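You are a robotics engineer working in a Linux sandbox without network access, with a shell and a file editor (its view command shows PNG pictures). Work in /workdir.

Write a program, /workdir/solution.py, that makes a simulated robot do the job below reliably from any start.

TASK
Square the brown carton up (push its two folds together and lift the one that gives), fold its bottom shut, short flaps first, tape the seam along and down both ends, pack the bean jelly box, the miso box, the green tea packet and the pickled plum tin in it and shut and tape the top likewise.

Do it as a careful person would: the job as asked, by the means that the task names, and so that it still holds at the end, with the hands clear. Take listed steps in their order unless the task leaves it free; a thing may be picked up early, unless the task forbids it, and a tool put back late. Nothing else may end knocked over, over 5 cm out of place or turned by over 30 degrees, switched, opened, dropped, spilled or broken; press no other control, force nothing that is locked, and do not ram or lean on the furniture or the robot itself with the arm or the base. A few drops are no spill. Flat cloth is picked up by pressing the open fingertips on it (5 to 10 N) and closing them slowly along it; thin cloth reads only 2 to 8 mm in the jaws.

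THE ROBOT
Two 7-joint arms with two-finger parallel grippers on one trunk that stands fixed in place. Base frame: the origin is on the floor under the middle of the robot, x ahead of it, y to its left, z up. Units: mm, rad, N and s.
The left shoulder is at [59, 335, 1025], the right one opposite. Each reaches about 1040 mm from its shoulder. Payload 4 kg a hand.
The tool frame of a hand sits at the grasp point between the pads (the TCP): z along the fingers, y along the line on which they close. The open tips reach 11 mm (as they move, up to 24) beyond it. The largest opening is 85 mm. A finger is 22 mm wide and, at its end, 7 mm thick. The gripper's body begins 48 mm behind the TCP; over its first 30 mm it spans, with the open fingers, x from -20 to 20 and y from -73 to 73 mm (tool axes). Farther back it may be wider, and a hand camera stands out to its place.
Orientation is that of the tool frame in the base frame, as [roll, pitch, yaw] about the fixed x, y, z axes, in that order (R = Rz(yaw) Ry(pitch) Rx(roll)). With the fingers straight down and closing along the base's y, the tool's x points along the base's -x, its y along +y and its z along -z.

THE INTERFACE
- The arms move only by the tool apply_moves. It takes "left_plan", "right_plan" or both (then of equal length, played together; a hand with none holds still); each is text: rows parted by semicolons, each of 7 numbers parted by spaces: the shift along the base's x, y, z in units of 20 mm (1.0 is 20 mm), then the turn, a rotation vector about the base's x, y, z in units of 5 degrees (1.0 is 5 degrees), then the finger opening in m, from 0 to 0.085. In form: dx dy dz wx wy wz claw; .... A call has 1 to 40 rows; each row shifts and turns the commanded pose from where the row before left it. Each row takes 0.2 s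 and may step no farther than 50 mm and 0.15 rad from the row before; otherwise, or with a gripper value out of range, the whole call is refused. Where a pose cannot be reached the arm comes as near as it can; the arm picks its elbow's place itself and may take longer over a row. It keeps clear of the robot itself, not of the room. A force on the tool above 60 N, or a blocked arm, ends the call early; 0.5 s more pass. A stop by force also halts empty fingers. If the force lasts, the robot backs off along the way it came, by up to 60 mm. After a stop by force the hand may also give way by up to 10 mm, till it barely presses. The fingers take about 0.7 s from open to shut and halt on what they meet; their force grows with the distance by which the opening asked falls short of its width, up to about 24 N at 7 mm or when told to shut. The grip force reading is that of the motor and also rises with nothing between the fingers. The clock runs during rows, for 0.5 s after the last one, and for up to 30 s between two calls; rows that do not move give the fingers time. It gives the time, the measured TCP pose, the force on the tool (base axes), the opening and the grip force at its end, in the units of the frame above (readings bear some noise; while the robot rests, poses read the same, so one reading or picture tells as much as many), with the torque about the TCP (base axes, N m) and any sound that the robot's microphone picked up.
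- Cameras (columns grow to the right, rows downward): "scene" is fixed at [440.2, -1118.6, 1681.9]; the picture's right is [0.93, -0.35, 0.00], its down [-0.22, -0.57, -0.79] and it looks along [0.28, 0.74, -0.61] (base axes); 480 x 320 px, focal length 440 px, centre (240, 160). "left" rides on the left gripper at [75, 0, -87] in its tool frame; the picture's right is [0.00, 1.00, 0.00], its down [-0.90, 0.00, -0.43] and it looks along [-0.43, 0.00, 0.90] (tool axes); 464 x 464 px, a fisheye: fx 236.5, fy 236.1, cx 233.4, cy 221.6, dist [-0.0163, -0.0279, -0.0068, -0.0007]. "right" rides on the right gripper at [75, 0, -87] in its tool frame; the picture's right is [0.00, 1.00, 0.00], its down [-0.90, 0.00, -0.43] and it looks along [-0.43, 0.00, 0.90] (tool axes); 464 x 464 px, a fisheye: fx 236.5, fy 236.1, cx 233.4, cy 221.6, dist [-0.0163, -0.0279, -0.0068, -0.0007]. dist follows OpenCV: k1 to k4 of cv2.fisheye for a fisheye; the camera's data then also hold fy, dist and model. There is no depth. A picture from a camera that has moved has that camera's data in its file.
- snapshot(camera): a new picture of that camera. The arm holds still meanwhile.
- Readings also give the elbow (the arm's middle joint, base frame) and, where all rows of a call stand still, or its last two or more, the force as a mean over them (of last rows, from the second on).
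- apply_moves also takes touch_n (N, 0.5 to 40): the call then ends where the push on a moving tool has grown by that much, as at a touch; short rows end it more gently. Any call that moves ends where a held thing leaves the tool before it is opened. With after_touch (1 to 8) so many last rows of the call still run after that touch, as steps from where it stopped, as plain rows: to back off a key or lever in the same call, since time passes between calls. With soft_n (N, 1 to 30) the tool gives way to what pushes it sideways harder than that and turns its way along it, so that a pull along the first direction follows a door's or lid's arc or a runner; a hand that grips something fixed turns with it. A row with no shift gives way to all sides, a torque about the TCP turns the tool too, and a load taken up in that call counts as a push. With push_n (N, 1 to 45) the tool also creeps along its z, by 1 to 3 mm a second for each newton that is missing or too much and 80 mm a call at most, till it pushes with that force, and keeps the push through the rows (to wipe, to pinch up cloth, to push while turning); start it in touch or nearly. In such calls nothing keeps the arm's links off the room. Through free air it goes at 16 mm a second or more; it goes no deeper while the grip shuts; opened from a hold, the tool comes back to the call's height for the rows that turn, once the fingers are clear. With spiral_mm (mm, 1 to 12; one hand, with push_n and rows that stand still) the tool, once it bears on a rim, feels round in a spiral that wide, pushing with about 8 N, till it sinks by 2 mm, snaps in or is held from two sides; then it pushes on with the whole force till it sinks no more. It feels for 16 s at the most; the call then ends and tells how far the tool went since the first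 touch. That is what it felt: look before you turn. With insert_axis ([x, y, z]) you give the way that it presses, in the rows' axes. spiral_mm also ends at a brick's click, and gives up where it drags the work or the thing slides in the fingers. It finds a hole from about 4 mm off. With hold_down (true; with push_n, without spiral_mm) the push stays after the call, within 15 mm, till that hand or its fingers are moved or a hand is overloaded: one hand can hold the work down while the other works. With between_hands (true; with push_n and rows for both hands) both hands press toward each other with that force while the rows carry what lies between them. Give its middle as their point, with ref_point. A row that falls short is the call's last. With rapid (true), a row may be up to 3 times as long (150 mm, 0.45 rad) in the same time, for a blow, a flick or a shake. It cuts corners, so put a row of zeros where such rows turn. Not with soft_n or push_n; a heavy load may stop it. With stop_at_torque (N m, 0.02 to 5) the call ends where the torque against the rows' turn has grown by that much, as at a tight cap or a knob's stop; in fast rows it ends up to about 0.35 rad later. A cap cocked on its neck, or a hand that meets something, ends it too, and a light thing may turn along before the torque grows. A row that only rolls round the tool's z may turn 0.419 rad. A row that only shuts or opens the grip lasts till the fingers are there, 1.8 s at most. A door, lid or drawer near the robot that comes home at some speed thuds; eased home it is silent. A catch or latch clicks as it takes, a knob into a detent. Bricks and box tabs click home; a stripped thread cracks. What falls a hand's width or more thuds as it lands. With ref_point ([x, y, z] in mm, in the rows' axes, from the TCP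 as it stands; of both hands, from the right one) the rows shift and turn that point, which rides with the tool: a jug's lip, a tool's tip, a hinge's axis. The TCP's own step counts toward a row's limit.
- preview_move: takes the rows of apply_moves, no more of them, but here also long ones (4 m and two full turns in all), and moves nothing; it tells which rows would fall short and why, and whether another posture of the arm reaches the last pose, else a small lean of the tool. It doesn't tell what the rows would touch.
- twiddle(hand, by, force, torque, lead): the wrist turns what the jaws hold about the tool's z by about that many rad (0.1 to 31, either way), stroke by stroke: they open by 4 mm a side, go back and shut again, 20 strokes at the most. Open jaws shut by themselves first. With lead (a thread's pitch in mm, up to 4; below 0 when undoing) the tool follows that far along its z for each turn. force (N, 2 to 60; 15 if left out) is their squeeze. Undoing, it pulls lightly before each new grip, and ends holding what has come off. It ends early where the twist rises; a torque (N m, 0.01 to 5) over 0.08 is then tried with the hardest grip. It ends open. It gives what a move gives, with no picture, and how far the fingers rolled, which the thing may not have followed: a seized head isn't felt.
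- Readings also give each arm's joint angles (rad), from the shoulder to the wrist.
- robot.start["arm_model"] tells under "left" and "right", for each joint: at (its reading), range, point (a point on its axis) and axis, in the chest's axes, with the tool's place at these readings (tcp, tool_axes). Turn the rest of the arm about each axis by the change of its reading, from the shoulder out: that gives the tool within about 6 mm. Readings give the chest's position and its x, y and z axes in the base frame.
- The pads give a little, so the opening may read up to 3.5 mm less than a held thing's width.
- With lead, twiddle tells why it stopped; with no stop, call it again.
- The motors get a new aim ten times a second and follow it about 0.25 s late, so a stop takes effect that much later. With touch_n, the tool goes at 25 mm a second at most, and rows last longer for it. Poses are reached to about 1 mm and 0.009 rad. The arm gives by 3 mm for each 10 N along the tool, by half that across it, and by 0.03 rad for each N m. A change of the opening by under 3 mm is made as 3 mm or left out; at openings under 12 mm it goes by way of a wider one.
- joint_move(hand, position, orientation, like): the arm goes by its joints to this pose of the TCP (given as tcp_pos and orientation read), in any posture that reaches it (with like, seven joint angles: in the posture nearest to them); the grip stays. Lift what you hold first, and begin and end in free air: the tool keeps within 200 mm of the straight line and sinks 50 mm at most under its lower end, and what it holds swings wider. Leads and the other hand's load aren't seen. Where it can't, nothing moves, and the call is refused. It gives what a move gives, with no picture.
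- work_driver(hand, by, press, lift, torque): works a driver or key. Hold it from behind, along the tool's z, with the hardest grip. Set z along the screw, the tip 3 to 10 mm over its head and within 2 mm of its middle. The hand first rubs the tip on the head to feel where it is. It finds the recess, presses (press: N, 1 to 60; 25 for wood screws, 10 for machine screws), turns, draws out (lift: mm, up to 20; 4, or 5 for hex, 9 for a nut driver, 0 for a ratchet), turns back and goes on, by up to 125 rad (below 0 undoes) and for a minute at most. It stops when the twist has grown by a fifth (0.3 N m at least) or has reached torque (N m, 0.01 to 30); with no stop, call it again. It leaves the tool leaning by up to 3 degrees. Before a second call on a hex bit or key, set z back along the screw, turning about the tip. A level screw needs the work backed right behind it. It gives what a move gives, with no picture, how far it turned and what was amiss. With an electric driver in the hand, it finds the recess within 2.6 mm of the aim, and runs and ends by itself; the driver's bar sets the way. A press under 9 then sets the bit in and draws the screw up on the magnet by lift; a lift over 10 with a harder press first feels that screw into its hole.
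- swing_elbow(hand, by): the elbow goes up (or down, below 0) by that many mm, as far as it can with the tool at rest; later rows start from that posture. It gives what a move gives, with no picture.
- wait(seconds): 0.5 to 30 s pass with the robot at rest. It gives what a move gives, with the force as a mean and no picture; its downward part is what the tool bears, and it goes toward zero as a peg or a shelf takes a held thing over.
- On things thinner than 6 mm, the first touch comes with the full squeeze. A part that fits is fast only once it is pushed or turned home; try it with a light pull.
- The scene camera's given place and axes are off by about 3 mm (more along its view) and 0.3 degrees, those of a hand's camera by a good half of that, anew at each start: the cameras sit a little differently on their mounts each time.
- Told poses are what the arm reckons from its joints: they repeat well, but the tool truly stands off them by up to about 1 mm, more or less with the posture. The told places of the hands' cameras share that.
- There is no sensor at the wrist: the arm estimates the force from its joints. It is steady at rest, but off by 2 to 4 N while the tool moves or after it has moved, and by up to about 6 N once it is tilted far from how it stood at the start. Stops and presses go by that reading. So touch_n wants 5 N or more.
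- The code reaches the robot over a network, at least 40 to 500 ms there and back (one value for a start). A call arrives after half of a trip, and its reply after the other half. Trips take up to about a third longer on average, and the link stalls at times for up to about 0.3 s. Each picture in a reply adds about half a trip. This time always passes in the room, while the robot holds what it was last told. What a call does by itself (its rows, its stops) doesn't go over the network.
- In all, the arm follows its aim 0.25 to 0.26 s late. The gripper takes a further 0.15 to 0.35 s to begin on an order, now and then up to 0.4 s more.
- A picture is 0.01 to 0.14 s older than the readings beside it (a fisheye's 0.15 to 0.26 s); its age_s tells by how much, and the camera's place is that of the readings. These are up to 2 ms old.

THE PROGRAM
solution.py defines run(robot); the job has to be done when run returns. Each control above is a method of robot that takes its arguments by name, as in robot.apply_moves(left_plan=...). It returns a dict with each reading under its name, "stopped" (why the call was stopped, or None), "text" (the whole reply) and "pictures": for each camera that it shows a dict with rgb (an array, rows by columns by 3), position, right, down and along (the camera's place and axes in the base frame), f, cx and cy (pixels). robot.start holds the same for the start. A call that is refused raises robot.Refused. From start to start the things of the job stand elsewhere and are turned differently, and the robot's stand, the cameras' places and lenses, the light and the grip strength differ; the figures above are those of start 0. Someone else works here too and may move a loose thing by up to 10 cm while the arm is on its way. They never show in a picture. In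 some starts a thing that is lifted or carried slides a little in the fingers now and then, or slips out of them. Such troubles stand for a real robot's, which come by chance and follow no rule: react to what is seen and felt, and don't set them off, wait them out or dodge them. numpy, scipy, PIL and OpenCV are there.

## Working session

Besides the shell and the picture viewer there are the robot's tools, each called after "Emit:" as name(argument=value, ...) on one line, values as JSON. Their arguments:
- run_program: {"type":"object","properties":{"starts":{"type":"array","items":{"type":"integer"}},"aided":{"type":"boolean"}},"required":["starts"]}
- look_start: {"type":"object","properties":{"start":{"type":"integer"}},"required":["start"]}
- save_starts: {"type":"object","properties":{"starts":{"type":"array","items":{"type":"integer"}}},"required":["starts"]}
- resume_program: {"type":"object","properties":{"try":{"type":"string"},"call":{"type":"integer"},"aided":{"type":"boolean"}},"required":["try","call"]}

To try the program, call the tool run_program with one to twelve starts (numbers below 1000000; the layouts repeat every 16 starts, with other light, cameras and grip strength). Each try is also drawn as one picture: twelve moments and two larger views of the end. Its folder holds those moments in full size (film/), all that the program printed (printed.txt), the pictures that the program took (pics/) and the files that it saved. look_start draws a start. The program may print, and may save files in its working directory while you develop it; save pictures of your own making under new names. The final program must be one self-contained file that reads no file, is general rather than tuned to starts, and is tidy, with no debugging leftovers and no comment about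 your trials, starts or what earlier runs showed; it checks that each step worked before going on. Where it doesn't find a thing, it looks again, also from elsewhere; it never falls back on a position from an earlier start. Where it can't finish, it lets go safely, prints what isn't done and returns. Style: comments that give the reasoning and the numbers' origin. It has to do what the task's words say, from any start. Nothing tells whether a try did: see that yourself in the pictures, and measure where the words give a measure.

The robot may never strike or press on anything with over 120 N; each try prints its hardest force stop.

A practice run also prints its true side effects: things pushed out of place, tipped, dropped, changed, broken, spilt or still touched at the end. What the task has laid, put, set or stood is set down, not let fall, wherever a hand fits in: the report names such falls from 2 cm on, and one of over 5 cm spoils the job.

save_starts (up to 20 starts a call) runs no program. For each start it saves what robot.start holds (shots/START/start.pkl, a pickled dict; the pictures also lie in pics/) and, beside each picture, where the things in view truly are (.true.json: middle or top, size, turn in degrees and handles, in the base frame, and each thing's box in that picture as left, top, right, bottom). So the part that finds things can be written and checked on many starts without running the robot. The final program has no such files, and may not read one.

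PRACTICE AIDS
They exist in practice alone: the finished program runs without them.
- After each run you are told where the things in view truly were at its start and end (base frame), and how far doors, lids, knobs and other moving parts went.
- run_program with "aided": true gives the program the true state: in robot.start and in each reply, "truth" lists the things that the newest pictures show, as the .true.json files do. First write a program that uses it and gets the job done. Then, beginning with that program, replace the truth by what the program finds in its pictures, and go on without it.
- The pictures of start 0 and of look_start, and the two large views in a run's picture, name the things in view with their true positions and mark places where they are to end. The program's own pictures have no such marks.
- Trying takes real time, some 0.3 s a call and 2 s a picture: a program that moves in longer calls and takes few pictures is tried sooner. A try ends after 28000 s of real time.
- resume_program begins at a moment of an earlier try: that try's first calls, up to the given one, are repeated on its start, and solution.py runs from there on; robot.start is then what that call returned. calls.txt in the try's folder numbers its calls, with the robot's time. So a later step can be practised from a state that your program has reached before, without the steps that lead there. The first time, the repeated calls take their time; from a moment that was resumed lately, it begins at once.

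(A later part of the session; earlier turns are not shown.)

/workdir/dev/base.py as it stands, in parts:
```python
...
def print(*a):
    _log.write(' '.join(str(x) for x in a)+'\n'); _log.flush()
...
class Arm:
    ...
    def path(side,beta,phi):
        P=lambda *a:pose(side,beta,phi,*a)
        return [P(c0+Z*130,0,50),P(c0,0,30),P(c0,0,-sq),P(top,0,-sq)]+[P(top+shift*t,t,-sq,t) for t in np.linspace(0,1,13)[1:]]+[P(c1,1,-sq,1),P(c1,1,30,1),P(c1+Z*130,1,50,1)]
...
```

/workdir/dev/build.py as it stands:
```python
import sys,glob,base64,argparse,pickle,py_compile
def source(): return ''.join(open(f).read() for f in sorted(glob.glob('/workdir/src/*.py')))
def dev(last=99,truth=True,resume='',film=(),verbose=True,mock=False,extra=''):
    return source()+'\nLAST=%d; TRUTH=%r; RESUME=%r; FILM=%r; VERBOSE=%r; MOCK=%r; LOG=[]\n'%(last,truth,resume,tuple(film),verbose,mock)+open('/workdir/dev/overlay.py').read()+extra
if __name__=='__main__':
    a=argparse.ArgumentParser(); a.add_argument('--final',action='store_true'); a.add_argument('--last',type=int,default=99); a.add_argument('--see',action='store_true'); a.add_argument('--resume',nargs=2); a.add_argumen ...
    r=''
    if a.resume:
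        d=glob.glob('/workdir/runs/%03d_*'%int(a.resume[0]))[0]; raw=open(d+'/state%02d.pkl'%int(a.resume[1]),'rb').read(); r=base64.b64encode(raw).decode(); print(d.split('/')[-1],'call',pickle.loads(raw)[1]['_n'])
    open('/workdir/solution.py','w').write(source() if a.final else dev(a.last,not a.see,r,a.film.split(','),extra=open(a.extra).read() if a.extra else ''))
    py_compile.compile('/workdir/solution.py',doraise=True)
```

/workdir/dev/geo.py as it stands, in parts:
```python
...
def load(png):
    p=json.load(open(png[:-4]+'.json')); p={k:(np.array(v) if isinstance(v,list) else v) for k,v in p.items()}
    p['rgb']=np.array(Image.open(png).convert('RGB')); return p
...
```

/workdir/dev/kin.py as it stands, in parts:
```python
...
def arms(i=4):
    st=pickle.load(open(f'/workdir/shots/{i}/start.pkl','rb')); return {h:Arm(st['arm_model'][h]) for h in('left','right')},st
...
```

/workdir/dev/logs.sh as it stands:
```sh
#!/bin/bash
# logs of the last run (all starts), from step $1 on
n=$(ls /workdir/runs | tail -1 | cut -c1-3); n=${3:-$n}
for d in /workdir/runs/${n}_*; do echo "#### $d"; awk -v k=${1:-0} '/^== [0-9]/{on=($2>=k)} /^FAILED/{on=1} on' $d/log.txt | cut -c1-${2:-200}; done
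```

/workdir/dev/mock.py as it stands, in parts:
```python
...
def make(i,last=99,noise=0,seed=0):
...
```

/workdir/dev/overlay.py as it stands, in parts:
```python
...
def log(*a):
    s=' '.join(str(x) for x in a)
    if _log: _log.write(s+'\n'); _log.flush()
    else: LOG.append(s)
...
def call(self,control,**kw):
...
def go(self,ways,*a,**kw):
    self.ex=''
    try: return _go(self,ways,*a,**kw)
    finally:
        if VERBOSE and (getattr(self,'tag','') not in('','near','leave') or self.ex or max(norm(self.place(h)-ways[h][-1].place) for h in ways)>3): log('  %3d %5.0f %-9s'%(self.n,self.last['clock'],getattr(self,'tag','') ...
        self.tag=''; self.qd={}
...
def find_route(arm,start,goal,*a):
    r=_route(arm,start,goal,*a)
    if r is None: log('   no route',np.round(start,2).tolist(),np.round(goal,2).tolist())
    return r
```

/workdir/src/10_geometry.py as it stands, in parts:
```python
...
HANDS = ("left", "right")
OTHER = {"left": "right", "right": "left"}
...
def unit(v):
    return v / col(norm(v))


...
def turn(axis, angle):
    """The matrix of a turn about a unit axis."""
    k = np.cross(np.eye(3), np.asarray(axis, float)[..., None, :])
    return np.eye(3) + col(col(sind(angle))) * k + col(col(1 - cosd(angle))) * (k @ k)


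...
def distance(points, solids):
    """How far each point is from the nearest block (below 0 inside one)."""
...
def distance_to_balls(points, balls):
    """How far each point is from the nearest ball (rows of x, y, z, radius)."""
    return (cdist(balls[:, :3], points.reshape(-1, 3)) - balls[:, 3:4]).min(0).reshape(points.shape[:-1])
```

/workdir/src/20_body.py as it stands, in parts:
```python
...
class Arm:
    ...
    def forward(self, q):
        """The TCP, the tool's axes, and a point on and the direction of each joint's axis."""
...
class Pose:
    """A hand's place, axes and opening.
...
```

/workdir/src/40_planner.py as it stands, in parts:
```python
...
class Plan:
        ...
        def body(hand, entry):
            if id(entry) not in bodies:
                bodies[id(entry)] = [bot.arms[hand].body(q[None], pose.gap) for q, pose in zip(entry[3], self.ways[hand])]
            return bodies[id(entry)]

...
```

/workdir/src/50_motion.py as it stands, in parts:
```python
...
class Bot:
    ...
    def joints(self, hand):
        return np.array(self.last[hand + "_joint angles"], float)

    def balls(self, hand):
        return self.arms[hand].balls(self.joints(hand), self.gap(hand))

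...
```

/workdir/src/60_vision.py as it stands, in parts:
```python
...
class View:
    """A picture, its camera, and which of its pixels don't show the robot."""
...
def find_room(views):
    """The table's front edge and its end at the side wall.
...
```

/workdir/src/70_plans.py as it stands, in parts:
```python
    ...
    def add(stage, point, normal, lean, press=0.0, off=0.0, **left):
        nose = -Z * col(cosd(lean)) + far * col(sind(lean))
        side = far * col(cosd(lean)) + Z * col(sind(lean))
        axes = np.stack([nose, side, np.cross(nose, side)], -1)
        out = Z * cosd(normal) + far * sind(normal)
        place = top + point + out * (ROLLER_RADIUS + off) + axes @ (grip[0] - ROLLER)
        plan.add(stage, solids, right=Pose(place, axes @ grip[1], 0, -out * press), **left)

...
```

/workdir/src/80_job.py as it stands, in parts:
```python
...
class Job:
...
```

```bash
cd /workdir && dev/logs.sh 6 200
```

```text
#### /workdir/runs/039_start1
== 8 tape the bottom  call 144  t=363
 plan tape the seam =1.00 1.00 4s ['r az-148 ln56', 'l az97 ln44']
   jm right off by 0.42 [-0.7, 1.12, -1.73, 0.94, -1.32, -0.69, 0.22] [-0.52, 1.13, -2.23, 1.42, -1.51, -1.35, 0.26] [-0.7, 0.85, -1.85, 1.42, -1.93, -0.94, 0.35] 
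   grip: gun centre in tool [ 40.1 -17.5  33.5] expected [ 37.  -18.   30.6] yaw/tilt 110.0 92 gap 22.1
  154   389 near      R e[0 0 0] F[ 0 -1 -2] g22 L e[ 0 -2 13] F[ 0  1 19] g63 
  156   400 stick+on  R e[-1  1  7] F[ 3 -4  9] g22 L e[ 0 -2 13] F[ 0  0 18] g63 heard: rip, rip, rip, rip, ripheard: rip, rip
  157   403 make way  R e[-1  1  7] F[ 3 -4 10] g22 L e[0 0 0] F[0 0 2] g0 
  158   404 brace     R e[-2  1  7] F[ 3 -3 10] g22 L e[ 0  0 13] F[-5  3 20] g0 
  160   415 along+off R e[-3  2 -1] F[-2  2 -1] g22 L e[ 1 -1 13] F[-1  1 19] g0 heard: rip, rip, rip, ripheard: rip
      ## babofl=90.3 lebofl=90 frbofl=90.3 lewa=88.2 ribofl=90 batofl=1.4 off [2 3 0] [0 0 0]
  162   419 cut       R e[-1  1 -1] F[ 1 -2 -2] g22 L e[ 1 -1 13] F[-1  1 19] g0 
      ## babofl=90.3 lebofl=90 frbofl=90.3 lewa=88.2 ribofl=90 batofl=1.4 off [2 3 0] [0 0 0]
  164   423 leave     R e[0 1 0] F[ 1 -2 -5] g22 L e[ 1 -1 13] F[-1  1 19] g0 heard: snap
  165   425 let go    R e[0 1 0] F[ 1 -2 -5] g22 L e[ 0  0 -1] F[ 0 -1  2] g0 
== 9 put the tape gun back  call 165  t=425
   grip: gun centre in tool [ 41.5 -16.7  30.3] expected [ 37.  -18.   30.6] yaw/tilt -38.0 89 gap 22.1
   pivoted by 3.4
 plan put the tape gun back =1.00 1.00 1s ['r az-169 ln36']
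   jm right off by 0.35 [-0.36, 0.19, -0.12, 1.81, -0.65, -0.3, 1.26] [-0.47, 0.0, 0.44, 1.75, -0.39, 0.07, 2.01] [-0.12, -0.01, 0.8, 1.76, -0.37, 0.06, 1.99] 
== 10 turn the carton on its end  call 177  t=458
 plan turn the carton =1.00 1.00 1s ['r az-105 ln51', 'l az95 ln45']
   carton off by [ 3.3  1.2 -0. ] 0.6 deg babofl=90.3 frbofl=90.3 lebofl=90 frtofl=1.3 ribofl=90 batofl=1.4 lewa=88.2
 plan turn the carton =1.00 1.00 1s ['r az-105 ln51', 'l az95 ln45']
  189   477 take      R e[-2 -4 -1] F[-5 -9  4] g60 L e[5 8 0] F[4 7 2] g0 
  190   484 turn      R e[ 0 -5 -2] F[ -4 -11   2] g60 L e[6 8 1] F[4 7 3] g0 
  191   487 set       R e[1 0 0] F[ 3 -2  1] g60 L e[-1 -1  0] F[0 1 2] g0 
      ## batofl=1.4 frbofl=90.2 babofl=90.2 lewa=88.2 off [-11  -8 -13] [ 4 90 -1]
   carton off by [-0.1 -1.5 -2. ] 1.8 deg batofl=1.4 lewa=88.2 frbofl=90.2 babofl=90.2
== 11 turn the carton upright  call 195  t=489
 plan turn the carton =0.96 0.96 1s ['r az-90 ln40', 'l az94 ln45']
  204   503 take      R e[-3 -5 -1] F[-5 -8  2] g60 L e[6 6 1] F[4 6 3] g0 
  205   510 turn      R e[-2 -4 -2] F[-2 -8  1] g60 L e[6 8 1] F[6 6 4] g0 
  206   513 set       R e[0 1 0] F[ 3 -1  1] g60 L e[ 0  0 -1] F[1 0 3] g0 
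      ## batofl=1.4 frbofl=90.2 lewa=88.2 off [61  0 -2] [ -2 -90  -1]
   carton off by [-0.   1.5 -3.9] 2.0 deg batofl=1.4 frbofl=90.2 lewa=88.2
== 12 put it in place  call 210  t=515
== 13 pack the miso box  call 210  t=515
 plan pack the miso box =0.61 0.54>0.59>0.62>0.61 4s ['l az145 ln28']
      why: 0.61 l leave33 [  7 -62 -79] s15
  221   543 lift+carr L e[-1  0  0] F[0 2 0] g52 
  222   548 in        L e[0 1 0] F[ 0  0 -1] g52 
  223   549 down      L e[1 0 8] F[-3  2  8] g52 
      ## lewa=88.2 batofl=1.4 off [0 0 0] [0 0 0]
  225   551           L e[1 0 8] F[0 0 1] g61 
== 14 pack the green tea packet  call 226  t=555
 plan pack the green tea packet =0.54 0.53>0.54>0.54>0.54 5s ['l az151 ln11']
      why: 0.54 l leave33 [ -7 -61 -78] s15
  238   580 lift+carr L e[ 0  0 -1] F[-1  0  0] g47 
  239   584 in        L e[1 0 0] F[ 0  0 -1] g47 
  240   586 down      L e[0 0 2] F[-1  1  2] g47 
      ## babofl=90.1 batofl=1.4 lewa=88.2 off [0 0 0] [0 0 0]
== 15 pack the bean jelly box  call 243  t=591
 plan pack the bean jelly box =0.71 0.63>0.69>0.70>0.71 3s ['l az151 ln25']
  253   610 lift+carr L e[ 0 -1  1] F[-1  0  0] g38 
  254   613 in        L e[ 0 -1  0] F[-1  0  0] g38 
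  255   615 down      L e[ 0 -1  1] F[-2  0  2] g38 
      ## lewa=88.2 batofl=1.4 off [0 0 0] [0 0 0]
== 16 pack the pickled plum tin  call 258  t=619
 plan pack the pickled plum tin =0.56 0.56>0.55>0.56>0.56 3s ['l az148 ln9']
      why: 0.56 l down29 [ -7 -62 -79] s15
  269   643 lift+carr L e[ 0 -1  0] F[0 1 1] g52 
  270   647 in        L e[ 0 -1  0] F[ 0  1 -1] g52 
  271   648 down      L e[ 0 -1  1] F[0 1 0] g52 
      ## babofl=90.1 batofl=1.4 lewa=88.2 off [0 0 0] [0 0 0]
== 17 put it in place  call 274  t=652
== 18 shut the top  call 274  t=652
 plan fold the short flaps =0.48 0.20>0.24>0.48>-2.40 reach:left>reach:left reach:left>reach:left -3.47 32s ['r az-128 ln8', 'l az129 ln45']
      why: 0.48 apart span35 [ 7  3 19]-[-7 46  7] ; 0.92 r dip44 [  56    0 -112] s9 ; 0.93 l ease leave42[ 0.3  0.3 -0.1  2.1  1.4 -0.3 -0.3]
  285   707 first     R e[1 0 3] F[ 2 -3  3] g0 L e[-1  1  0] F[-3  2  4] g0 
  286   710 hook      R e[1 0 2] F[0 0 5] g58 L e[0 0 0] F[-1 -1  2] g0 
  287   712 shift     R e[1 0 2] F[ 0 -1  4] g58 L e[-1 -1  0] F[-1  0  3] g0 
  288   717 second    R e[ 2 -3  1] F[ 2 -4  2] g59 L e[ 0 -1  3] F[-2  1  5] g0 
  289   723 span      R e[-1  0  0] F[ 0 -1  2] g85 L e[-1  0  0] F[0 0 5] g0 
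  291   729 dip       R e[0 0 4] F[-2 -1  9] g86 L e[ 0 -1  1] F[-2  0  3] g0 
      ## letofl=99.8 ritofl=98.8 batofl=1.4 babofl=90 lewa=88.2 lebofl=89.7 ribofl=89.7 off [2 3 0] [0 0 2]
 plan crease a long flap =0.89 0.87>0.89 1s ['l az172 ln73']
   carton off by [-0.8  4.9  0.1] 2.5 deg letofl=99.9 ritofl=98.9 frbofl=90 batofl=1.3 babofl=90 lewa=88.2 lebofl=89.7 ribofl=89.7
 plan crease a long flap =0.99 0.88>0.99 1s ['l az177 ln72']
  303   750 bend      L e[0 0 2] F[-2  1  5] g4 
  304   752 open      L e[ 0  1 -1] F[-1  0  2] g30 
 plan fold a long flap =1.00 1.00 1s ['l az92 ln44']
  315   776 fold+pres L e[ 2 -1 13] F[-1  5 21] g0 
 plan fold a long flap =1.00 1.00 1s ['r az-127 ln33']
  323   793 fold+pres R e[ 0  0 13] F[-6 -5 20] g0 
  324   796 spread+ho L e[ 1 -1 13] F[-2  3 23] g63 
      ## ritofl=90 letofl=90 frtofl=90.3 batofl=90.3 lewa=88.2 lebofl=89.7 frbofl=90 off [0 0 0] [0 0 0]
== 19 take the tape gun  call 326  t=799
 plan tape the seam =0.75 0.75>0.75>0.75>0.75 26s ['r az-143 ln65', 'l az100 ln44']
 plan take the tape gun =1.00 1.00 1s ['r az-169 ln30']
   jm right off by 0.85 [0.17, 1.22, -1.5, 0.35, 0.8, 0.85, 1.31] [-0.49, 1.38, -1.73, 0.92, 0.53, 0.59, 1.48] [-0.48, 1.18, -1.24, 0.92, -0.32, 0.58, 1.96] 
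 plan take the tape gun =1.00 1.00 1s ['r az-169 ln30']
  344   868 on        R e[0 0 0] F[ 0 -1  2] g50 
  346   875 up        R e[-1  0  0] F[ 1 -1 -4] g22 
   grip: gun centre in tool [ 40.3 -17.4  31.7] expected [ 41.6 -18.   24. ] yaw/tilt 11.0 11 gap 22.1
   pivoted by -8.1
== 20 tape the top  call 347  t=875
 plan tape the seam =1.00 1.00 3s ['r az-135 ln52', 'l az97 ln44']
   REFUSED joint_move it found no way there; nothing moved right [-0.74, 1.23, -1.95, 1.04, -0.54, 0.23, 0.18] [-0.41, 1.25, -2.07, 0.79, -1.23, 0.03, 0.23]
   REFUSED joint_move it found no way there; nothing moved right [-0.74, 1.23, -1.95, 1.04, -0.54, 0.23, 0.18] [-0.58, 1.22, -2.05, 0.95, -0.94, -0.32, 0.25]
   REFUSED joint_move it found no way there; nothing moved right [-0.74, 1.23, -1.95, 1.04, -0.54, 0.23, 0.18] [-0.91, 1.31, -2.03, 1.09, -0.94, 0.08, 0.29]
   REFUSED joint_move it found no way there; nothing moved right [-0.74, 1.23, -1.95, 1.04, -0.54, 0.23, 0.18] [-0.64, 1.21, -1.97, 0.97, -0.83, -0.06, 0.22]
   REFUSED joint_move it found no way there; nothing moved right [-0.74, 1.23, -1.95, 1.04, -0.54, 0.23, 0.18] [-0.69, 1.25, -1.96, 0.98, -0.79, -0.03, 0.24]
   jm right off by 0.33 [-1.47, 1.31, -1.26, 0.45, -0.59, 0.1, -0.12] [-1.38, 1.33, -1.44, 0.52, -0.68, -0.15, -0.01] [-1.4, 1.66, -1.38, 0.53, -0.57, -0.13, -0.17] stopped (right hand): the arm was b
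FAILED 20 tape the top Trouble('an arm was stopped on its way: stopped (right hand): the arm was blocked; the commanded pose is now the measured one') 
```

```bash
cd /workdir && grep -h "joint_move" runs/039_start1/calls.txt | tail -4 | cut -c1-400; cat runs/0[23]*/log.txt | grep -E "REFUSED|jm " | sort -u | cut -c1-200 | wc -l; cat runs/0[23]*/log.txt | grep -E "REFUSED" | sort -u | cut -c59-200 | head -30
```

```text
356 899.7 s joint_move
357 902.0 s joint_move
358 903.5 s joint_move
359 905.1 s joint_move
51

 right [-0.02, 0.56, -1.9, 2.05, -1.31, -1.15, -1.22] [-0.35, 1.04, -2.02, 2.02, -1.07, -0.29, -1.02]
 right [-0.06, 0.53, -1.04, 1.81, -1.45, -0.57, -0.14] [-0.19, 0.53, -0.41, 1.8, -1.26, 0.0, 0.72]
 right [-0.07, 0.77, -1.84, 2.0, -1.41, -1.38, -0.98] [-0.58, 0.0, -2.26, 2.38, -0.98, -1.24, -1.3]
 right [-0.23, 0.35, -2.82, 1.08, -1.59, -1.52, -0.4] [-0.28, 0.77, -2.85, 1.19, -1.32, -0.93, -0.14]
 right [-0.35, 0.65, -0.1, 1.42, -1.29, 1.45, 0.76] [-0.29, 0.79, -0.09, 1.74, -2.11, 1.57, 1.01]
 right [-0.74, 1.23, -1.95, 1.04, -0.54, 0.23, 0.18] [-0.41, 1.25, -2.07, 0.79, -1.23, 0.03, 0.23]
 right [-0.74, 1.23, -1.95, 1.04, -0.54, 0.23, 0.18] [-0.58, 1.22, -2.05, 0.95, -0.94, -0.32, 0.25]
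 right [-0.74, 1.23, -1.95, 1.04, -0.54, 0.23, 0.18] [-0.64, 1.21, -1.97, 0.97, -0.83, -0.06, 0.22]
 right [-0.74, 1.23, -1.95, 1.04, -0.54, 0.23, 0.18] [-0.69, 1.25, -1.96, 0.98, -0.79, -0.03, 0.24]
 right [-0.74, 1.23, -1.95, 1.04, -0.54, 0.23, 0.18] [-0.91, 1.31, -2.03, 1.09, -0.94, 0.08, 0.29]
 right [-0.9, 1.18, -1.64, 1.07, -0.96, -0.55, 0.02] [-0.71, 1.33, -2.06, 1.07, -1.22, -0.37, 0.05]
 right [-0.9, 1.18, -1.64, 1.07, -0.96, -0.55, 0.02] [-0.84, 1.43, -1.92, 1.4, -0.69, -0.33, -0.03]
 right [-1.5, 0.66, -2.53, 1.39, -0.53, -1.46, 0.16] [-1.44, 0.81, -2.31, 1.46, -0.23, -1.03, 0.08]
```

View /workdir/runs/039_start1/film.png

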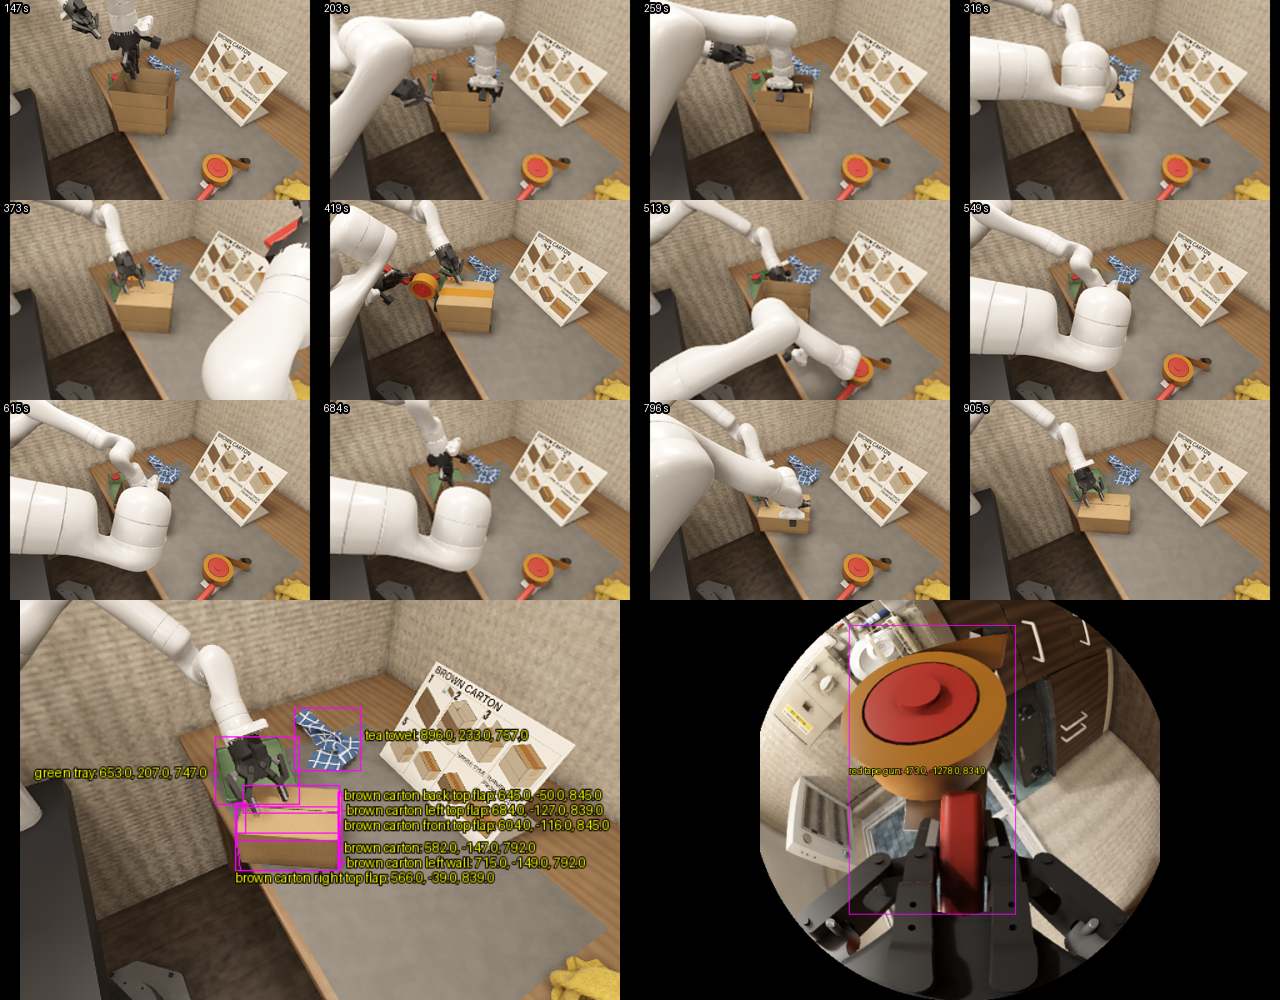

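```bash
cd /workdir && cat > tmp/jm.py <<'EOF'
import sys,glob,re,pickle; sys.path.insert(0,'/workdir/dev')
import numpy as np, mock
G,r=mock.make(1); seen=set()
np.set_printoptions(precision=2,suppress=True,linewidth=200)
for f in sorted(glob.glob('runs/0[23]*/log.txt')):
    for l in open(f):
        if 'REFUSED joint' in l or ' jm ' in l:
            qs=[np.array(eval(x)) for x in re.findall(r'\[[-0-9., ]+\]',l)]; h='left' if 'left' in l[:70] else 'right'
            if len(qs)<2 or ('jm' in l and len(qs)<3): continue
            key=tuple(np.round(qs[1],1))
            if key in seen: continue
            seen.add(key); arm=r.arm[h]
            def info(q):
                p,t,pts,ax=arm.forward(q[None]); J=np.concatenate([np.cross(ax,p[:,None]-pts)/1000,ax*.3],2)[0]
                return p[0],pts[0,3],np.linalg.svd(J)[1][-1],t[0][:,2]
            a,b=info(qs[0]),info(qs[1]); sm=min(info(q)[2] for q in np.linspace(qs[0],qs[1],12))
            print(f[5:8],h[0],'REF' if 'REF' in l else 'off',a[0].astype(int),'->',b[0].astype(int),'el',b[1].astype(int),'s %.3f %.3f min %.3f'%(a[2],b[2],sm),qs[1],'' if 'REF' in l else str(qs[2]-qs[1])+' el'+str(info(qs[2])[1].astype(int)))
EOF
python3 tmp/jm.py
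```

```text
Traceback (most recent call last):
  File "/workdir/tmp/jm.py", line 8, in <module>
    qs=[np.array(eval(x)) for x in re.findall(r'\[[-0-9., ]+\]',l)]; h='left' if 'left' in l[:70] else 'right'
                 ~~~~^^^
  File "<string>", line 1
    [-0.6  0.1  0.3]
     ^^^^^^^^^
SyntaxError: invalid syntax. Perhaps you forgot a comma?
```

```bash
cd /workdir && sed -i "s/re.findall(r'\\\\\[\[-0-9., \]+\\\\\]',l)\]/re.findall(r'\\\\[[-0-9., ]+\\\\]',l) if ',' in x]/" tmp/jm.py && sed -n 8p tmp/jm.py && python3 tmp/jm.py | cut -c1-210
```

```text
            qs=[np.array(eval(x)) for x in re.findall(r'\[[-0-9., ]+\]',l) if ',' in x]; h='left' if 'left' in l[:70] else 'right'
030 r REF [ 639 -189 1136] -> [ 711 -216 1173] el [ 344 -420 1321] s 0.116 0.138 min 0.116 [-0.29  0.79 -0.09  1.74 -2.11  1.57  1.01] 
030 r off [ 856  121 1147] -> [ 872 -154 1160] el [ 417 -535 1110] s 0.039 0.079 min 0.039 [-0.49  1.38 -1.73  0.92  0.53  0.59  1.48] [ 0.01 -0.19  0.49  0.   -0.85 -0.01  0.48] el[ 399 -518 1186]
030 r off [ 871 -151 1154] -> [ 714 -213 1336] el [ 351 -590 1179] s 0.079 0.083 min 0.079 [-0.7   1.21 -1.49  1.   -0.7   1.02  1.84] [ 0.02 -0.09  0.2   0.   -0.22  0.09  0.08] el[ 345 -574 1213]
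030 r off [ 815 -618 1388] -> [ 888 -635 1238] el [ 322 -645 1118] s 0.089 0.076 min 0.072 [-0.84  1.36 -2.01  1.07 -0.81 -0.75  0.26] [-0.06 -0.18  0.37  0.   -0.15  0.2  -0.24] el[ 290 -640 1191]
030 r REF [ 887 -636 1241] -> [ 893 -411 1356] el [ 358 -606 1130] s 0.055 0.035 min 0.035 [-0.71  1.33 -2.06  1.07 -1.22 -0.37  0.05] 
030 r REF [ 887 -636 1241] -> [ 855 -386 1260] el [ 326 -649 1089] s 0.055 0.062 min 0.054 [-0.84  1.43 -1.92  1.4  -0.69 -0.33 -0.03] 
030 r off [ 799 -720 1304] -> [ 689 -785 1385] el [  98 -698 1225] s 0.034 0.025 min 0.025 [-1.43  1.09 -1.8   1.2  -1.56 -0.24  0.3 ] [ 0.13 -0.46  0.99  0.01 -0.15  0.65 -0.62] el[ 117 -567 1367]
030 r REF [ 596   34 1076] -> [ 712 -209  986] el [ 265 -375 1389] s 0.054 0.016 min 0.015 [-0.19  0.53 -0.41  1.8  -1.26  0.    0.72] 
031 r off [ 872 -152 1164] -> [ 716 -182 1335] el [ 360 -578 1183] s 0.079 0.083 min 0.079 [-0.66  1.2  -1.5   1.01 -0.67  0.97  1.86] [ 0.01 -0.1   0.22  0.   -0.25  0.1   0.1 ] el[ 350 -563 1221]
031 r off [ 810 -602 1392] -> [ 885 -612 1241] el [ 323 -646 1114] s 0.093 0.078 min 0.074 [-0.84  1.37 -2.03  1.12 -0.8  -0.76  0.23] [ 0.01 -0.5   1.05  0.    0.02  0.56 -1.03] el[ 268 -570 1300]
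031 r off [ 748   28 1396] -> [ 824 -118 1275] el [ 395 -440 1253] s 0.061 0.080 min 0.061 [-0.28  1.01 -1.84  0.93 -1.55 -1.05 -0.08] [-0.03 -0.14  0.33  0.   -0.35  0.18  0.04] el[ 358 -437 1301]
031 r REF [ 311  139 1206] -> [ 308  142 1285] el [ 392 -467 1242] s 0.094 0.045 min 0.045 [-0.35  1.04 -2.02  2.02 -1.07 -0.29 -1.02] 
031 r REF [ 163   17 1625] -> [ 349  -67 1749] el [ 334 -427 1328] s 0.094 0.084 min 0.084 [-0.28  0.77 -2.85  1.19 -1.32 -0.93 -0.14] 
031 r REF [ 356 -640 1711] -> [ 449 -629 1718] el [  83 -631 1318] s 0.139 0.117 min 0.117 [-1.44  0.81 -2.31  1.46 -0.23 -1.03  0.08] 
031 r off [ 345 -645 1755] -> [ 341 -618 1765] el [  94 -671 1269] s 0.124 0.119 min 0.119 [-1.42  0.96 -2.51  1.52  0.14 -0.94  0.28] [-0.48 -0.32  0.34  0.   -0.06 -0.04 -0.78] el[ -34 -558 1365]
031 r off [ 595 -606 1316] -> [ 302 -820 1476] el [  76 -331 1445] s 0.060 0.050 min 0.034 [ 1.21  0.    2.42  0.99 -0.12  1.06  0.7 ] [-0.37  0.01 -0.36 -0.01 -0.01  0.    0.  ] el[  77 -332 1445]
031 r off [ 710 -425 1185] -> [ 476 -768 1262] el [  66 -337 1445] s 0.045 0.009 min 0.009 [ 0.16  0.    0.95  1.91 -0.64 -0.1   1.73] [-0.18  0.01 -0.17 -0.01  0.07 -0.01 -0.07] el[  68 -337 1445]
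038 r off [ 915 -492 1267] -> [ 678 -152 1238] el [ 380 -531 1208] s 0.063 0.113 min 0.063 [-0.52  1.13 -2.23  1.42 -1.51 -1.35  0.26] [-0.18 -0.28  0.38  0.   -0.42  0.41  0.09] el[ 289 -541 1307]
038 r REF [ 433   55 1121] -> [ 238   87 1257] el [  46 -340 1445] s 0.117 0.072 min 0.072 [-0.58  0.   -2.26  2.38 -0.98 -1.24 -1.3 ] 
039 r off [ 689 -546 1250] -> [ 445 -808 1314] el [  59 -336 1445] s 0.034 0.007 min 0.004 [-0.47  0.    0.44  1.75 -0.39  0.07  2.01] [ 0.35 -0.01  0.36  0.01  0.02 -0.01 -0.02] el[  59 -337 1445]
039 r REF [ 802 -342 1491] -> [ 886 -287 1515] el [ 418 -502 1162] s 0.071 0.014 min 0.014 [-0.41  1.25 -2.07  0.79 -1.23  0.03  0.23] 
039 r REF [ 802 -342 1491] -> [ 895 -366 1452] el [ 380 -557 1174] s 0.071 0.036 min 0.035 [-0.58  1.22 -2.05  0.95 -0.94 -0.32  0.25] 
039 r REF [ 802 -342 1491] -> [ 803 -513 1472] el [ 296 -658 1138] s 0.071 0.041 min 0.041 [-0.91  1.31 -2.03  1.09 -0.94  0.08  0.29] 
039 r REF [ 802 -342 1491] -> [ 864 -361 1485] el [ 365 -575 1178] s 0.071 0.038 min 0.038 [-0.64  1.21 -1.97  0.97 -0.83 -0.06  0.22] 
039 r REF [ 802 -342 1491] -> [ 871 -401 1459] el [ 357 -594 1163] s 0.071 0.041 min 0.041 [-0.69  1.25 -1.96  0.98 -0.79 -0.03  0.24] 
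039 r off [  431 -1250  1215] -> [  497 -1224  1207] el [ 126 -731 1131] s 0.029 0.022 min 0.022 [-1.38  1.33 -1.44  0.52 -0.68 -0.15 -0.01] [-0.02  0.33  0.06  0.01  0.11  0.02 -0.16] el[ 120 -745  993]
```

```bash
cd /workdir && cat > tmp/x_ik.py <<'EOF'

def run(robot):
    job=Job(robot); b=job.bot; b.n=0; b.job=job; job.shots=[]; b.T={}
    r=find_room([View(p,None) for p in robot.start['pictures'].values()])
    solids=np.vstack([r.table+np.r_[0,0,130,np.zeros(12)],r.rest]); rng=np.random.default_rng(int(abs(r.corner[1]))); D=[]
    def rec(kind,h,q0,**k): D.append(dict(kind=kind,h=h,q0=q0,q=b.joints(h),t=b.last['clock'],text=b.last['text'][:0],**k)); pickle.dump((D,{k:robot.start[k] for k in('arm_model','chest position','chest axes')}),open('ik.pkl','wb'))
    for it in range(26):
        h=HANDS[it%3>0]; arm=b.arms[h]
        for _ in range(3000):
            q=np.clip(b.joints(h)+rng.normal(0,.7,7),arm.low+.3,arm.high-.3); q[1]=np.clip(q[1],.15,1.5); q[3]=np.clip(q[3],.5,2.3)
            if it%2: q[5]=rng.uniform(-.6,.6)
            c,sz=arm.body(q[None],85); p,t=(a[0] for a in arm.forward(q[None])[:2])
            if (np.minimum(distance(c,solids),distance_to_balls(c,b.balls(OTHER[h])))-sz[:,0]).min()>110 and 250<p[0]<850 and p[2]<1400 and -750<p[1]<350 and t[2,2]<.3:
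                route=find_route(arm,b.joints(h),q,85,solids,b.balls(OTHER[h]),0)
                if route and len(route)==2: break
        else: continue
        ok=True
        for g in np.linspace(route[0],q,int(np.abs(q-route[0]).max()/.9)+2)[1:]:
            q0=b.joints(h); p,t=(a[0] for a in arm.forward(g[None])[:2])
            try: b.call('joint_move',hand=h,position=p.tolist(),like=g.tolist(),orientation=Rotation.from_matrix(t).as_euler('xyz').tolist())
            except robot.Refused: rec('ref',h,q0,like=g); ok=False; break
            b.told[h]=Pose(p,t,85); rec('jm',h,q0,like=g)
            if np.abs(b.joints(h)-g).max()>.35: ok=False; break
        if not ok: continue
        try:
            q0=b.joints(h); b.go({h:[b.told[h]]*10}); rec('still',h,q0)
            p0=b.told[h]; d=unit(rng.normal(size=3))*45; w=unit(rng.normal(size=3))
            for k,n in((1,3),(0,12),(-1,3),(0,3)):
                a=b.told[h]; e=Pose(p0.place+d*k,turn(w,17*k)@p0.tool,85); q0=b.joints(h); t0=b.last['clock']
                b.go({h:[e]},step=45.1/n,angle=.3/n); rec('row',h,q0,a=(a.place,a.tool),e=(e.place,e.tool),n=n,dt=b.last['clock']-t0)
        except Trouble as e: log(e)
EOF
python3 dev/build.py --extra tmp/x_ik.py
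```

```text
(no output)
```

Emit:
run_program(starts=[1,4])

```text
start 1: the program ran to its end; ended at 0 s after 0 calls; force stops 0; side effects: none; picture: runs/040_start1/film.png
truly, at the start (base frame, mm): bean jelly box middle [635.0, 127.0, 758.0], turned 168.0 degrees; brown carton inside top [623.0, -94.0, 818.0], turned -104.0 degrees; miso box middle [691.0, 195.0, 764.0], turned 168.0 degrees; green tea packet middle [708.0, 275.0, 762.0], turned 168.0 degrees; pickled plum tin middle [606.0, 258.0, 765.0], turned 168.0 degrees; green tray middle [653.0, 207.0, 747.0], turned 168.0 degrees; brown carton back bottom flap middle [545.0, -230.0, 751.0], turned to 0.0 degrees (shut 90.0, open 0.0); brown carton front bottom flap middle [580.0, -84.0, 742.0], turned to 0.0 degrees (shut 90.0, open 0.0); brown carton back wall middle [631.0, -251.0, 751.0], turned to 178.0 degrees (shut 90.0, open 0.0); brown carton left bottom flap middle [592.0, -51.0, 748.0], turned to 0.0 degrees (shut 90.0, open 0.0); brown carton left wall middle [675.0, -71.0, 748.0], turned to 2.0 degrees (shut 90.0, open 0.0); brown carton back top flap middle [718.0, -271.0, 751.0], turned to 0.0 degrees (shut 90.0, open 0.0)
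truly, at the end (base frame, mm): bean jelly box middle [635.0, 127.0, 758.0], turned 168.0 degrees; brown carton inside top [623.0, -94.0, 818.0], turned -104.0 degrees; miso box middle [691.0, 195.0, 764.0], turned 168.0 degrees; green tea packet middle [708.0, 275.0, 762.0], turned 168.0 degrees; pickled plum tin middle [606.0, 258.0, 765.0], turned 168.0 degrees; green tray middle [653.0, 207.0, 747.0], turned 168.0 degrees; brown carton back bottom flap middle [545.0, -230.0, 751.0], turned to 0.0 degrees (shut 90.0, open 0.0); brown carton front bottom flap middle [580.0, -84.0, 742.0], turned to 0.0 degrees (shut 90.0, open 0.0); brown carton back wall middle [631.0, -251.0, 751.0], turned to 178.0 degrees (shut 90.0, open 0.0); brown carton left bottom flap middle [592.0, -51.0, 748.0], turned to 0.0 degrees (shut 90.0, open 0.0); brown carton left wall middle [675.0, -71.0, 748.0], turned to 2.0 degrees (shut 90.0, open 0.0); brown carton back top flap middle [718.0, -271.0, 751.0], turned to 0.0 degrees (shut 90.0, open 0.0)
truly, parts that move: brown carton back bottom flap turns from 90 (shut) to 0 (open) degrees: 0 at the start, 0 to 0 on the way, 0 at the end; brown carton front bottom flap turns from 90 (shut) to 0 (open) degrees: 0 at the start, 0 to 0 on the way, 0 at the end; brown carton back wall turns from 90 (shut) to 0 (open) degrees: 178 at the start, 178 to 178 on the way, 178 at the end; brown carton left bottom flap turns from 90 (shut) to 0 (open) degrees: 0 at the start, 0 to 0 on the way, 0 at the end; brown carton left wall turns from 90 (shut) to 0 (open) degrees: 2 at the start, 2 to 2 on the way, 2 at the end; brown carton back top flap turns from 90 (shut) to 0 (open) degrees: 0 at the start, 0 to 0 on the way, 0 at the end

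start 4: the program ran to its end; ended at 0 s after 0 calls; force stops 0; side effects: none; picture: runs/040_start4/film.png
truly, at the start (base frame, mm): brown carton middle [657.0, -30.0, 742.0], turned -94.0 degrees; bean jelly box middle [741.0, 259.0, 758.0], turned -91.0 degrees; brown carton inside top [613.0, -27.0, 818.0], turned -94.0 degrees; miso box middle [664.0, 301.0, 764.0], turned -91.0 degrees; green tea packet middle [582.0, 302.0, 762.0], turned -91.0 degrees; pickled plum tin middle [618.0, 205.0, 765.0], turned -91.0 degrees; brown carton back bottom flap middle [558.0, -173.0, 751.0], turned to 0.0 degrees (shut 90.0, open 0.0); brown carton front bottom flap middle [569.0, -24.0, 742.0], turned to 0.0 degrees (shut 90.0, open 0.0); brown carton back wall middle [647.0, -180.0, 751.0], turned to 178.0 degrees (shut 90.0, open 0.0); green tray middle [659.0, 261.0, 747.0], turned -91.0 degrees; brown carton left bottom flap middle [575.0, 11.0, 748.0], turned to 0.0 degrees (shut 90.0, open 0.0); brown carton left wall middle [660.0, 5.0, 748.0], turned to 2.0 degrees (shut 90.0, open 0.0); brown carton back top flap middle [735.0, -186.0, 751.0], turned to 0.0 degrees (shut 90.0, open 0.0); brown carton front top flap middle [746.0, -36.0, 742.0], turned to 0.0 degrees (shut 90.0, open 0.0); brown carton left top flap middle [745.0, -1.0, 748.0], turned to 0.0 degrees (shut 90.0, open 0.0); red tape gun middle [705.0, -434.0, 769.0], turned -8.0 degrees
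truly, at the end (base frame, mm): brown carton middle [657.0, -30.0, 742.0], turned -94.0 degrees; bean jelly box middle [741.0, 259.0, 758.0], turned -91.0 degrees; brown carton inside top [613.0, -27.0, 818.0], turned -94.0 degrees; miso box middle [664.0, 301.0, 764.0], turned -91.0 degrees; green tea packet middle [582.0, 302.0, 762.0], turned -91.0 degrees; pickled plum tin middle [618.0, 205.0, 765.0], turned -91.0 degrees; brown carton back bottom flap middle [558.0, -173.0, 751.0], turned to 0.0 degrees (shut 90.0, open 0.0); brown carton front bottom flap middle [569.0, -24.0, 742.0], turned to 0.0 degrees (shut 90.0, open 0.0); brown carton back wall middle [647.0, -180.0, 751.0], turned to 178.0 degrees (shut 90.0, open 0.0); green tray middle [659.0, 261.0, 747.0], turned -91.0 degrees; brown carton left bottom flap middle [575.0, 11.0, 748.0], turned to 0.0 degrees (shut 90.0, open 0.0); brown carton left wall middle [660.0, 5.0, 748.0], turned to 2.0 degrees (shut 90.0, open 0.0); brown carton back top flap middle [735.0, -186.0, 751.0], turned to 0.0 degrees (shut 90.0, open 0.0); brown carton front top flap middle [746.0, -36.0, 742.0], turned to 0.0 degrees (shut 90.0, open 0.0); brown carton left top flap middle [745.0, -1.0, 748.0], turned to 0.0 degrees (shut 90.0, open 0.0); red tape gun middle [705.0, -434.0, 769.0], turned -8.0 degrees
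truly, parts that move: brown carton back bottom flap turns from 90 (shut) to 0 (open) degrees: 0 at the start, 0 to 0 on the way, 0 at the end; brown carton front bottom flap turns from 90 (shut) to 0 (open) degrees: 0 at the start, 0 to 0 on the way, 0 at the end; brown carton back wall turns from 90 (shut) to 0 (open) degrees: 178 at the start, 178 to 178 on the way, 178 at the end; brown carton left bottom flap turns from 90 (shut) to 0 (open) degrees: 0 at the start, 0 to 0 on the way, 0 at the end; brown carton left wall turns from 90 (shut) to 0 (open) degrees: 2 at the start, 2 to 2 on the way, 2 at the end; brown carton back top flap turns from 90 (shut) to 0 (open) degrees: 0 at the start, 0 to 0 on the way, 0 at the end; brown carton front top flap turns from 90 (shut) to 0 (open) degrees: 0 at the start, 0 to 0 on the way, 0 at the end; brown carton left top flap turns from 90 (shut) to 0 (open) degrees: 0 at the start, 0 to 0 on the way, 0 at the end
```

```bash
cd /workdir && cat > tmp/ik_an.py <<'EOF'
import sys,glob,re,pickle; sys.path.insert(0,'/workdir/dev')
import numpy as np, mock
G,r=mock.make(1); np.set_printoptions(precision=2,suppress=True,linewidth=200)
ALL=[]
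for f in sorted(glob.glob('runs/040*/ik.pkl')):
    D,keep=pickle.load(open(f,'rb')); arms={h:G['Arm'](keep,h) for h in G['HANDS']}
    for d in D: d['arm']=arms[d['h']]; ALL.append(d)
def jac(arm,q):
    p,t,pts,ax=arm.forward(q[None]); return np.concatenate([np.cross(ax,p[:,None]-pts)/1000,ax*.3],2)[0].T
if __name__=='__main__':
    e=np.array([np.abs(d['q']-d['like']).max() for d in ALL if d['kind']=='jm']); print(len(e),np.percentile(e,[10,25,50,75,90]),sum(d['kind']=='ref' for d in ALL))
    for d in ALL:
        if d['kind']=='ref' or d['kind']=='jm' and np.abs(d['q']-d['like']).max()>.1: print(d['kind'],d['h'][0],d['q0'],d['like'],'%.3f'%np.linalg.svd(jac(d['arm'],d['like']))[1][-1],d['q']-d['like'] if d['kind']=='jm' else d['arm'].forward(d['like'][None])[0][0].astype(int))
    print('still',np.array([np.abs(d['q']-d['q0']).max() for d in ALL if d['kind']=='still']))
EOF
python3 tmp/ik_an.py | cut -c1-190
```

```text
Traceback (most recent call last):
  File "/workdir/tmp/ik_an.py", line 11, in <module>
    e=np.array([np.abs(d['q']-d['like']).max() for d in ALL if d['kind']=='jm']); print(len(e),np.percentile(e,[10,25,50,75,90]),sum(d['kind']=='ref' for d in ALL))
                                                                                               ~~~~~~~~~~~~~^^^^^^^^^^^^^^^^^^^^
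IndexError: index -1 is out of bounds for axis 0 with size 0
```

```bash
cd /workdir && sed -i 's/-sz\[:,0\]).min()>110/-sz[:,0])[0,2:].min()>100/' tmp/x_ik.py && sed -i 's/040\*/041*/' tmp/ik_an.py && python3 dev/build.py --extra tmp/x_ik.py
```

```text
(no output)
```

Emit:
run_program(starts=[4], aided=true)

```text
start 4: the program ran to its end; ended at 333 s after 146 calls; force stops 0; side effects: none; picture: runs/041_start4/film.png
truly, at the start (base frame, mm): brown carton middle [657.0, -30.0, 742.0], turned -94.0 degrees; bean jelly box middle [741.0, 259.0, 758.0], turned -91.0 degrees; brown carton inside top [613.0, -27.0, 818.0], turned -94.0 degrees; miso box middle [664.0, 301.0, 764.0], turned -91.0 degrees; green tea packet middle [582.0, 302.0, 762.0], turned -91.0 degrees; pickled plum tin middle [618.0, 205.0, 765.0], turned -91.0 degrees; brown carton back bottom flap middle [558.0, -173.0, 751.0], turned to 0.0 degrees (shut 90.0, open 0.0); brown carton front bottom flap middle [569.0, -24.0, 742.0], turned to 0.0 degrees (shut 90.0, open 0.0); brown carton back wall middle [647.0, -180.0, 751.0], turned to 178.0 degrees (shut 90.0, open 0.0); green tray middle [659.0, 261.0, 747.0], turned -91.0 degrees; brown carton left bottom flap middle [575.0, 11.0, 748.0], turned to 0.0 degrees (shut 90.0, open 0.0); brown carton left wall middle [660.0, 5.0, 748.0], turned to 2.0 degrees (shut 90.0, open 0.0); brown carton back top flap middle [735.0, -186.0, 751.0], turned to 0.0 degrees (shut 90.0, open 0.0); brown carton front top flap middle [746.0, -36.0, 742.0], turned to 0.0 degrees (shut 90.0, open 0.0); brown carton left top flap middle [745.0, -1.0, 748.0], turned to 0.0 degrees (shut 90.0, open 0.0); red tape gun middle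 [705.0, -434.0, 769.0], turned -8.0 degrees
truly, at the end (base frame, mm): brown carton middle [657.0, -30.0, 742.0], turned -94.0 degrees; bean jelly box middle [741.0, 259.0, 758.0], turned -91.0 degrees; brown carton inside top [613.0, -27.0, 818.0], turned -94.0 degrees; miso box middle [664.0, 301.0, 764.0], turned -91.0 degrees; green tea packet middle [582.0, 302.0, 762.0], turned -91.0 degrees; pickled plum tin middle [618.0, 205.0, 765.0], turned -91.0 degrees; red tape gun middle [705.0, -434.0, 769.0], turned -8.0 degrees; brown carton back bottom flap middle [558.0, -173.0, 751.0], turned to 0.0 degrees (shut 90.0, open 0.0); brown carton back wall middle [647.0, -180.0, 751.0], turned to 178.0 degrees (shut 90.0, open 0.0); brown carton back top flap middle [735.0, -186.0, 751.0], turned to 0.0 degrees (shut 90.0, open 0.0)
truly, parts that move: brown carton back bottom flap turns from 90 (shut) to 0 (open) degrees: 0 at the start, 0 to 0 on the way, 0 at the end; brown carton front bottom flap turns from 90 (shut) to 0 (open) degrees: 0 at the start, 0 to 0 on the way, 0 at the end; brown carton back wall turns from 90 (shut) to 0 (open) degrees: 178 at the start, 178 to 178 on the way, 178 at the end; brown carton left bottom flap turns from 90 (shut) to 0 (open) degrees: 0 at the start, 0 to 0 on the way, 0 at the end; brown carton left wall turns from 90 (shut) to 0 (open) degrees: 2 at the start, 2 to 2 on the way, 2 at the end; brown carton back top flap turns from 90 (shut) to 0 (open) degrees: 0 at the start, 0 to 0 on the way, 0 at the end; brown carton front top flap turns from 90 (shut) to 0 (open) degrees: 0 at the start, 0 to 0 on the way, 0 at the end; brown carton left top flap turns from 90 (shut) to 0 (open) degrees: 0 at the start,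 0 to 0 on the way, 0 at the end
```

```bash
cd /workdir && python3 tmp/ik_an.py | cut -c1-190
```

```text
38 [0.02 0.03 0.06 0.12 0.2 ] 1
ref r [ 0.03  0.97 -1.03  1.32  0.45  0.51  2.57] [ 0.02  1.34 -1.39  1.35  0.53 -0.36  2.69] 0.074 [ 680  244 1139]
jm r [ 0.03  0.97 -1.03  1.32  0.45  0.51  2.57] [-0.3   1.5  -1.72  1.51  0.28  0.46  2.75] 0.108 [-0.01 -0.09  0.13 -0.01 -0.35  0.    0.28]
jm l [ 0.1   0.41 -1.26  1.94 -0.08  0.72  1.38] [-0.23  0.44 -1.44  2.13 -0.94 -0.07  1.31] 0.052 [ 0.01 -0.02  0.02 -0.    0.21  0.02 -0.22]
jm r [-0.33  1.3  -1.71  1.59 -0.46  0.03  2.41] [-0.42  1.5  -2.15  1.74 -0.89 -0.56  1.96] 0.065 [-0.03 -0.9   1.2  -0.   -1.26  1.25  0.32]
jm r [-0.45  0.6  -0.95  1.74 -2.14  0.7   2.28] [-0.93  0.15 -1.11  2.23 -2.75 -0.12  2.45] 0.028 [-0.04  0.01 -0.04  0.01  0.13  0.01 -0.12]
jm r [-1.33  1.52 -1.97  1.5  -1.48 -0.81  2.61] [-1.66  1.27 -1.55  1.69 -1.16 -0.13  2.68] 0.031 [-0.   -0.03  0.03  0.    0.12  0.03 -0.14]
jm r [-2.04  1.13 -1.29  1.89 -0.54  0.44  2.49] [-2.13  1.5  -1.99  2.23 -0.26  0.25  2.75] 0.112 [ 0.61 -1.15  1.8   0.02  1.89 -2.09 -2.01]
jm l [-1.52  0.14 -2.12  1.81 -0.67  0.4   0.39] [-2.06  0.15 -2.31  2.02 -0.49  0.35  0.82] 0.036 [ 0.12  0.02  0.09 -0.    0.08 -0.01 -0.07]
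jm l [-1.94  0.16 -2.22  2.02 -0.41  0.34  0.75] [-2.6   0.15 -2.51  2.23 -0.31  0.29  1.25] 0.032 [ 0.12  0.01  0.1   0.    0.1  -0.02 -0.1 ]
jm r [-0.28  0.37  1.26  2.21  1.28 -1.38 -0.18] [-0.05  0.48  1.71  2.23  1.43 -1.35 -0.89] 0.076 [ 0.01 -0.08 -0.06 -0.    0.02  0.1   0.02]
jm r [-0.58  0.33 -1.16  1.83  2.5   0.64 -0.9 ] [-1.    0.28 -1.26  1.95  2.75 -0.1  -1.54] 0.064 [ 0.   -0.01  0.02  0.01 -0.19  0.    0.19]
jm l [-1.49  0.15 -1.99  2.23  0.74  0.47  1.13] [-1.66  0.15 -2.37  1.78  0.37  0.71  1.05] 0.062 [ 0.12  0.01  0.09 -0.01  0.05  0.01 -0.05]
jm l [-1.54  0.16 -2.29  1.77  0.41  0.72  1.  ] [-1.83  0.15 -2.75  1.33 -0.01  0.94  0.97] 0.077 [ 0.14  0.01  0.1  -0.    0.06 -0.   -0.04]
jm r [-1.13  0.34 -1.58  2.23  2.46 -0.37 -1.66] [-1.92  0.15 -1.66  2.23  2.56 -0.23 -1.71] 0.032 [-0.02 -0.02  0.    0.   -0.1  -0.02  0.1 ]
still [0.   0.   0.   0.   0.   0.   0.   0.01 0.   0.   0.   0.   0.   0.   0.   0.02 0.   0.   0.   0.   0.   0.  ]
```

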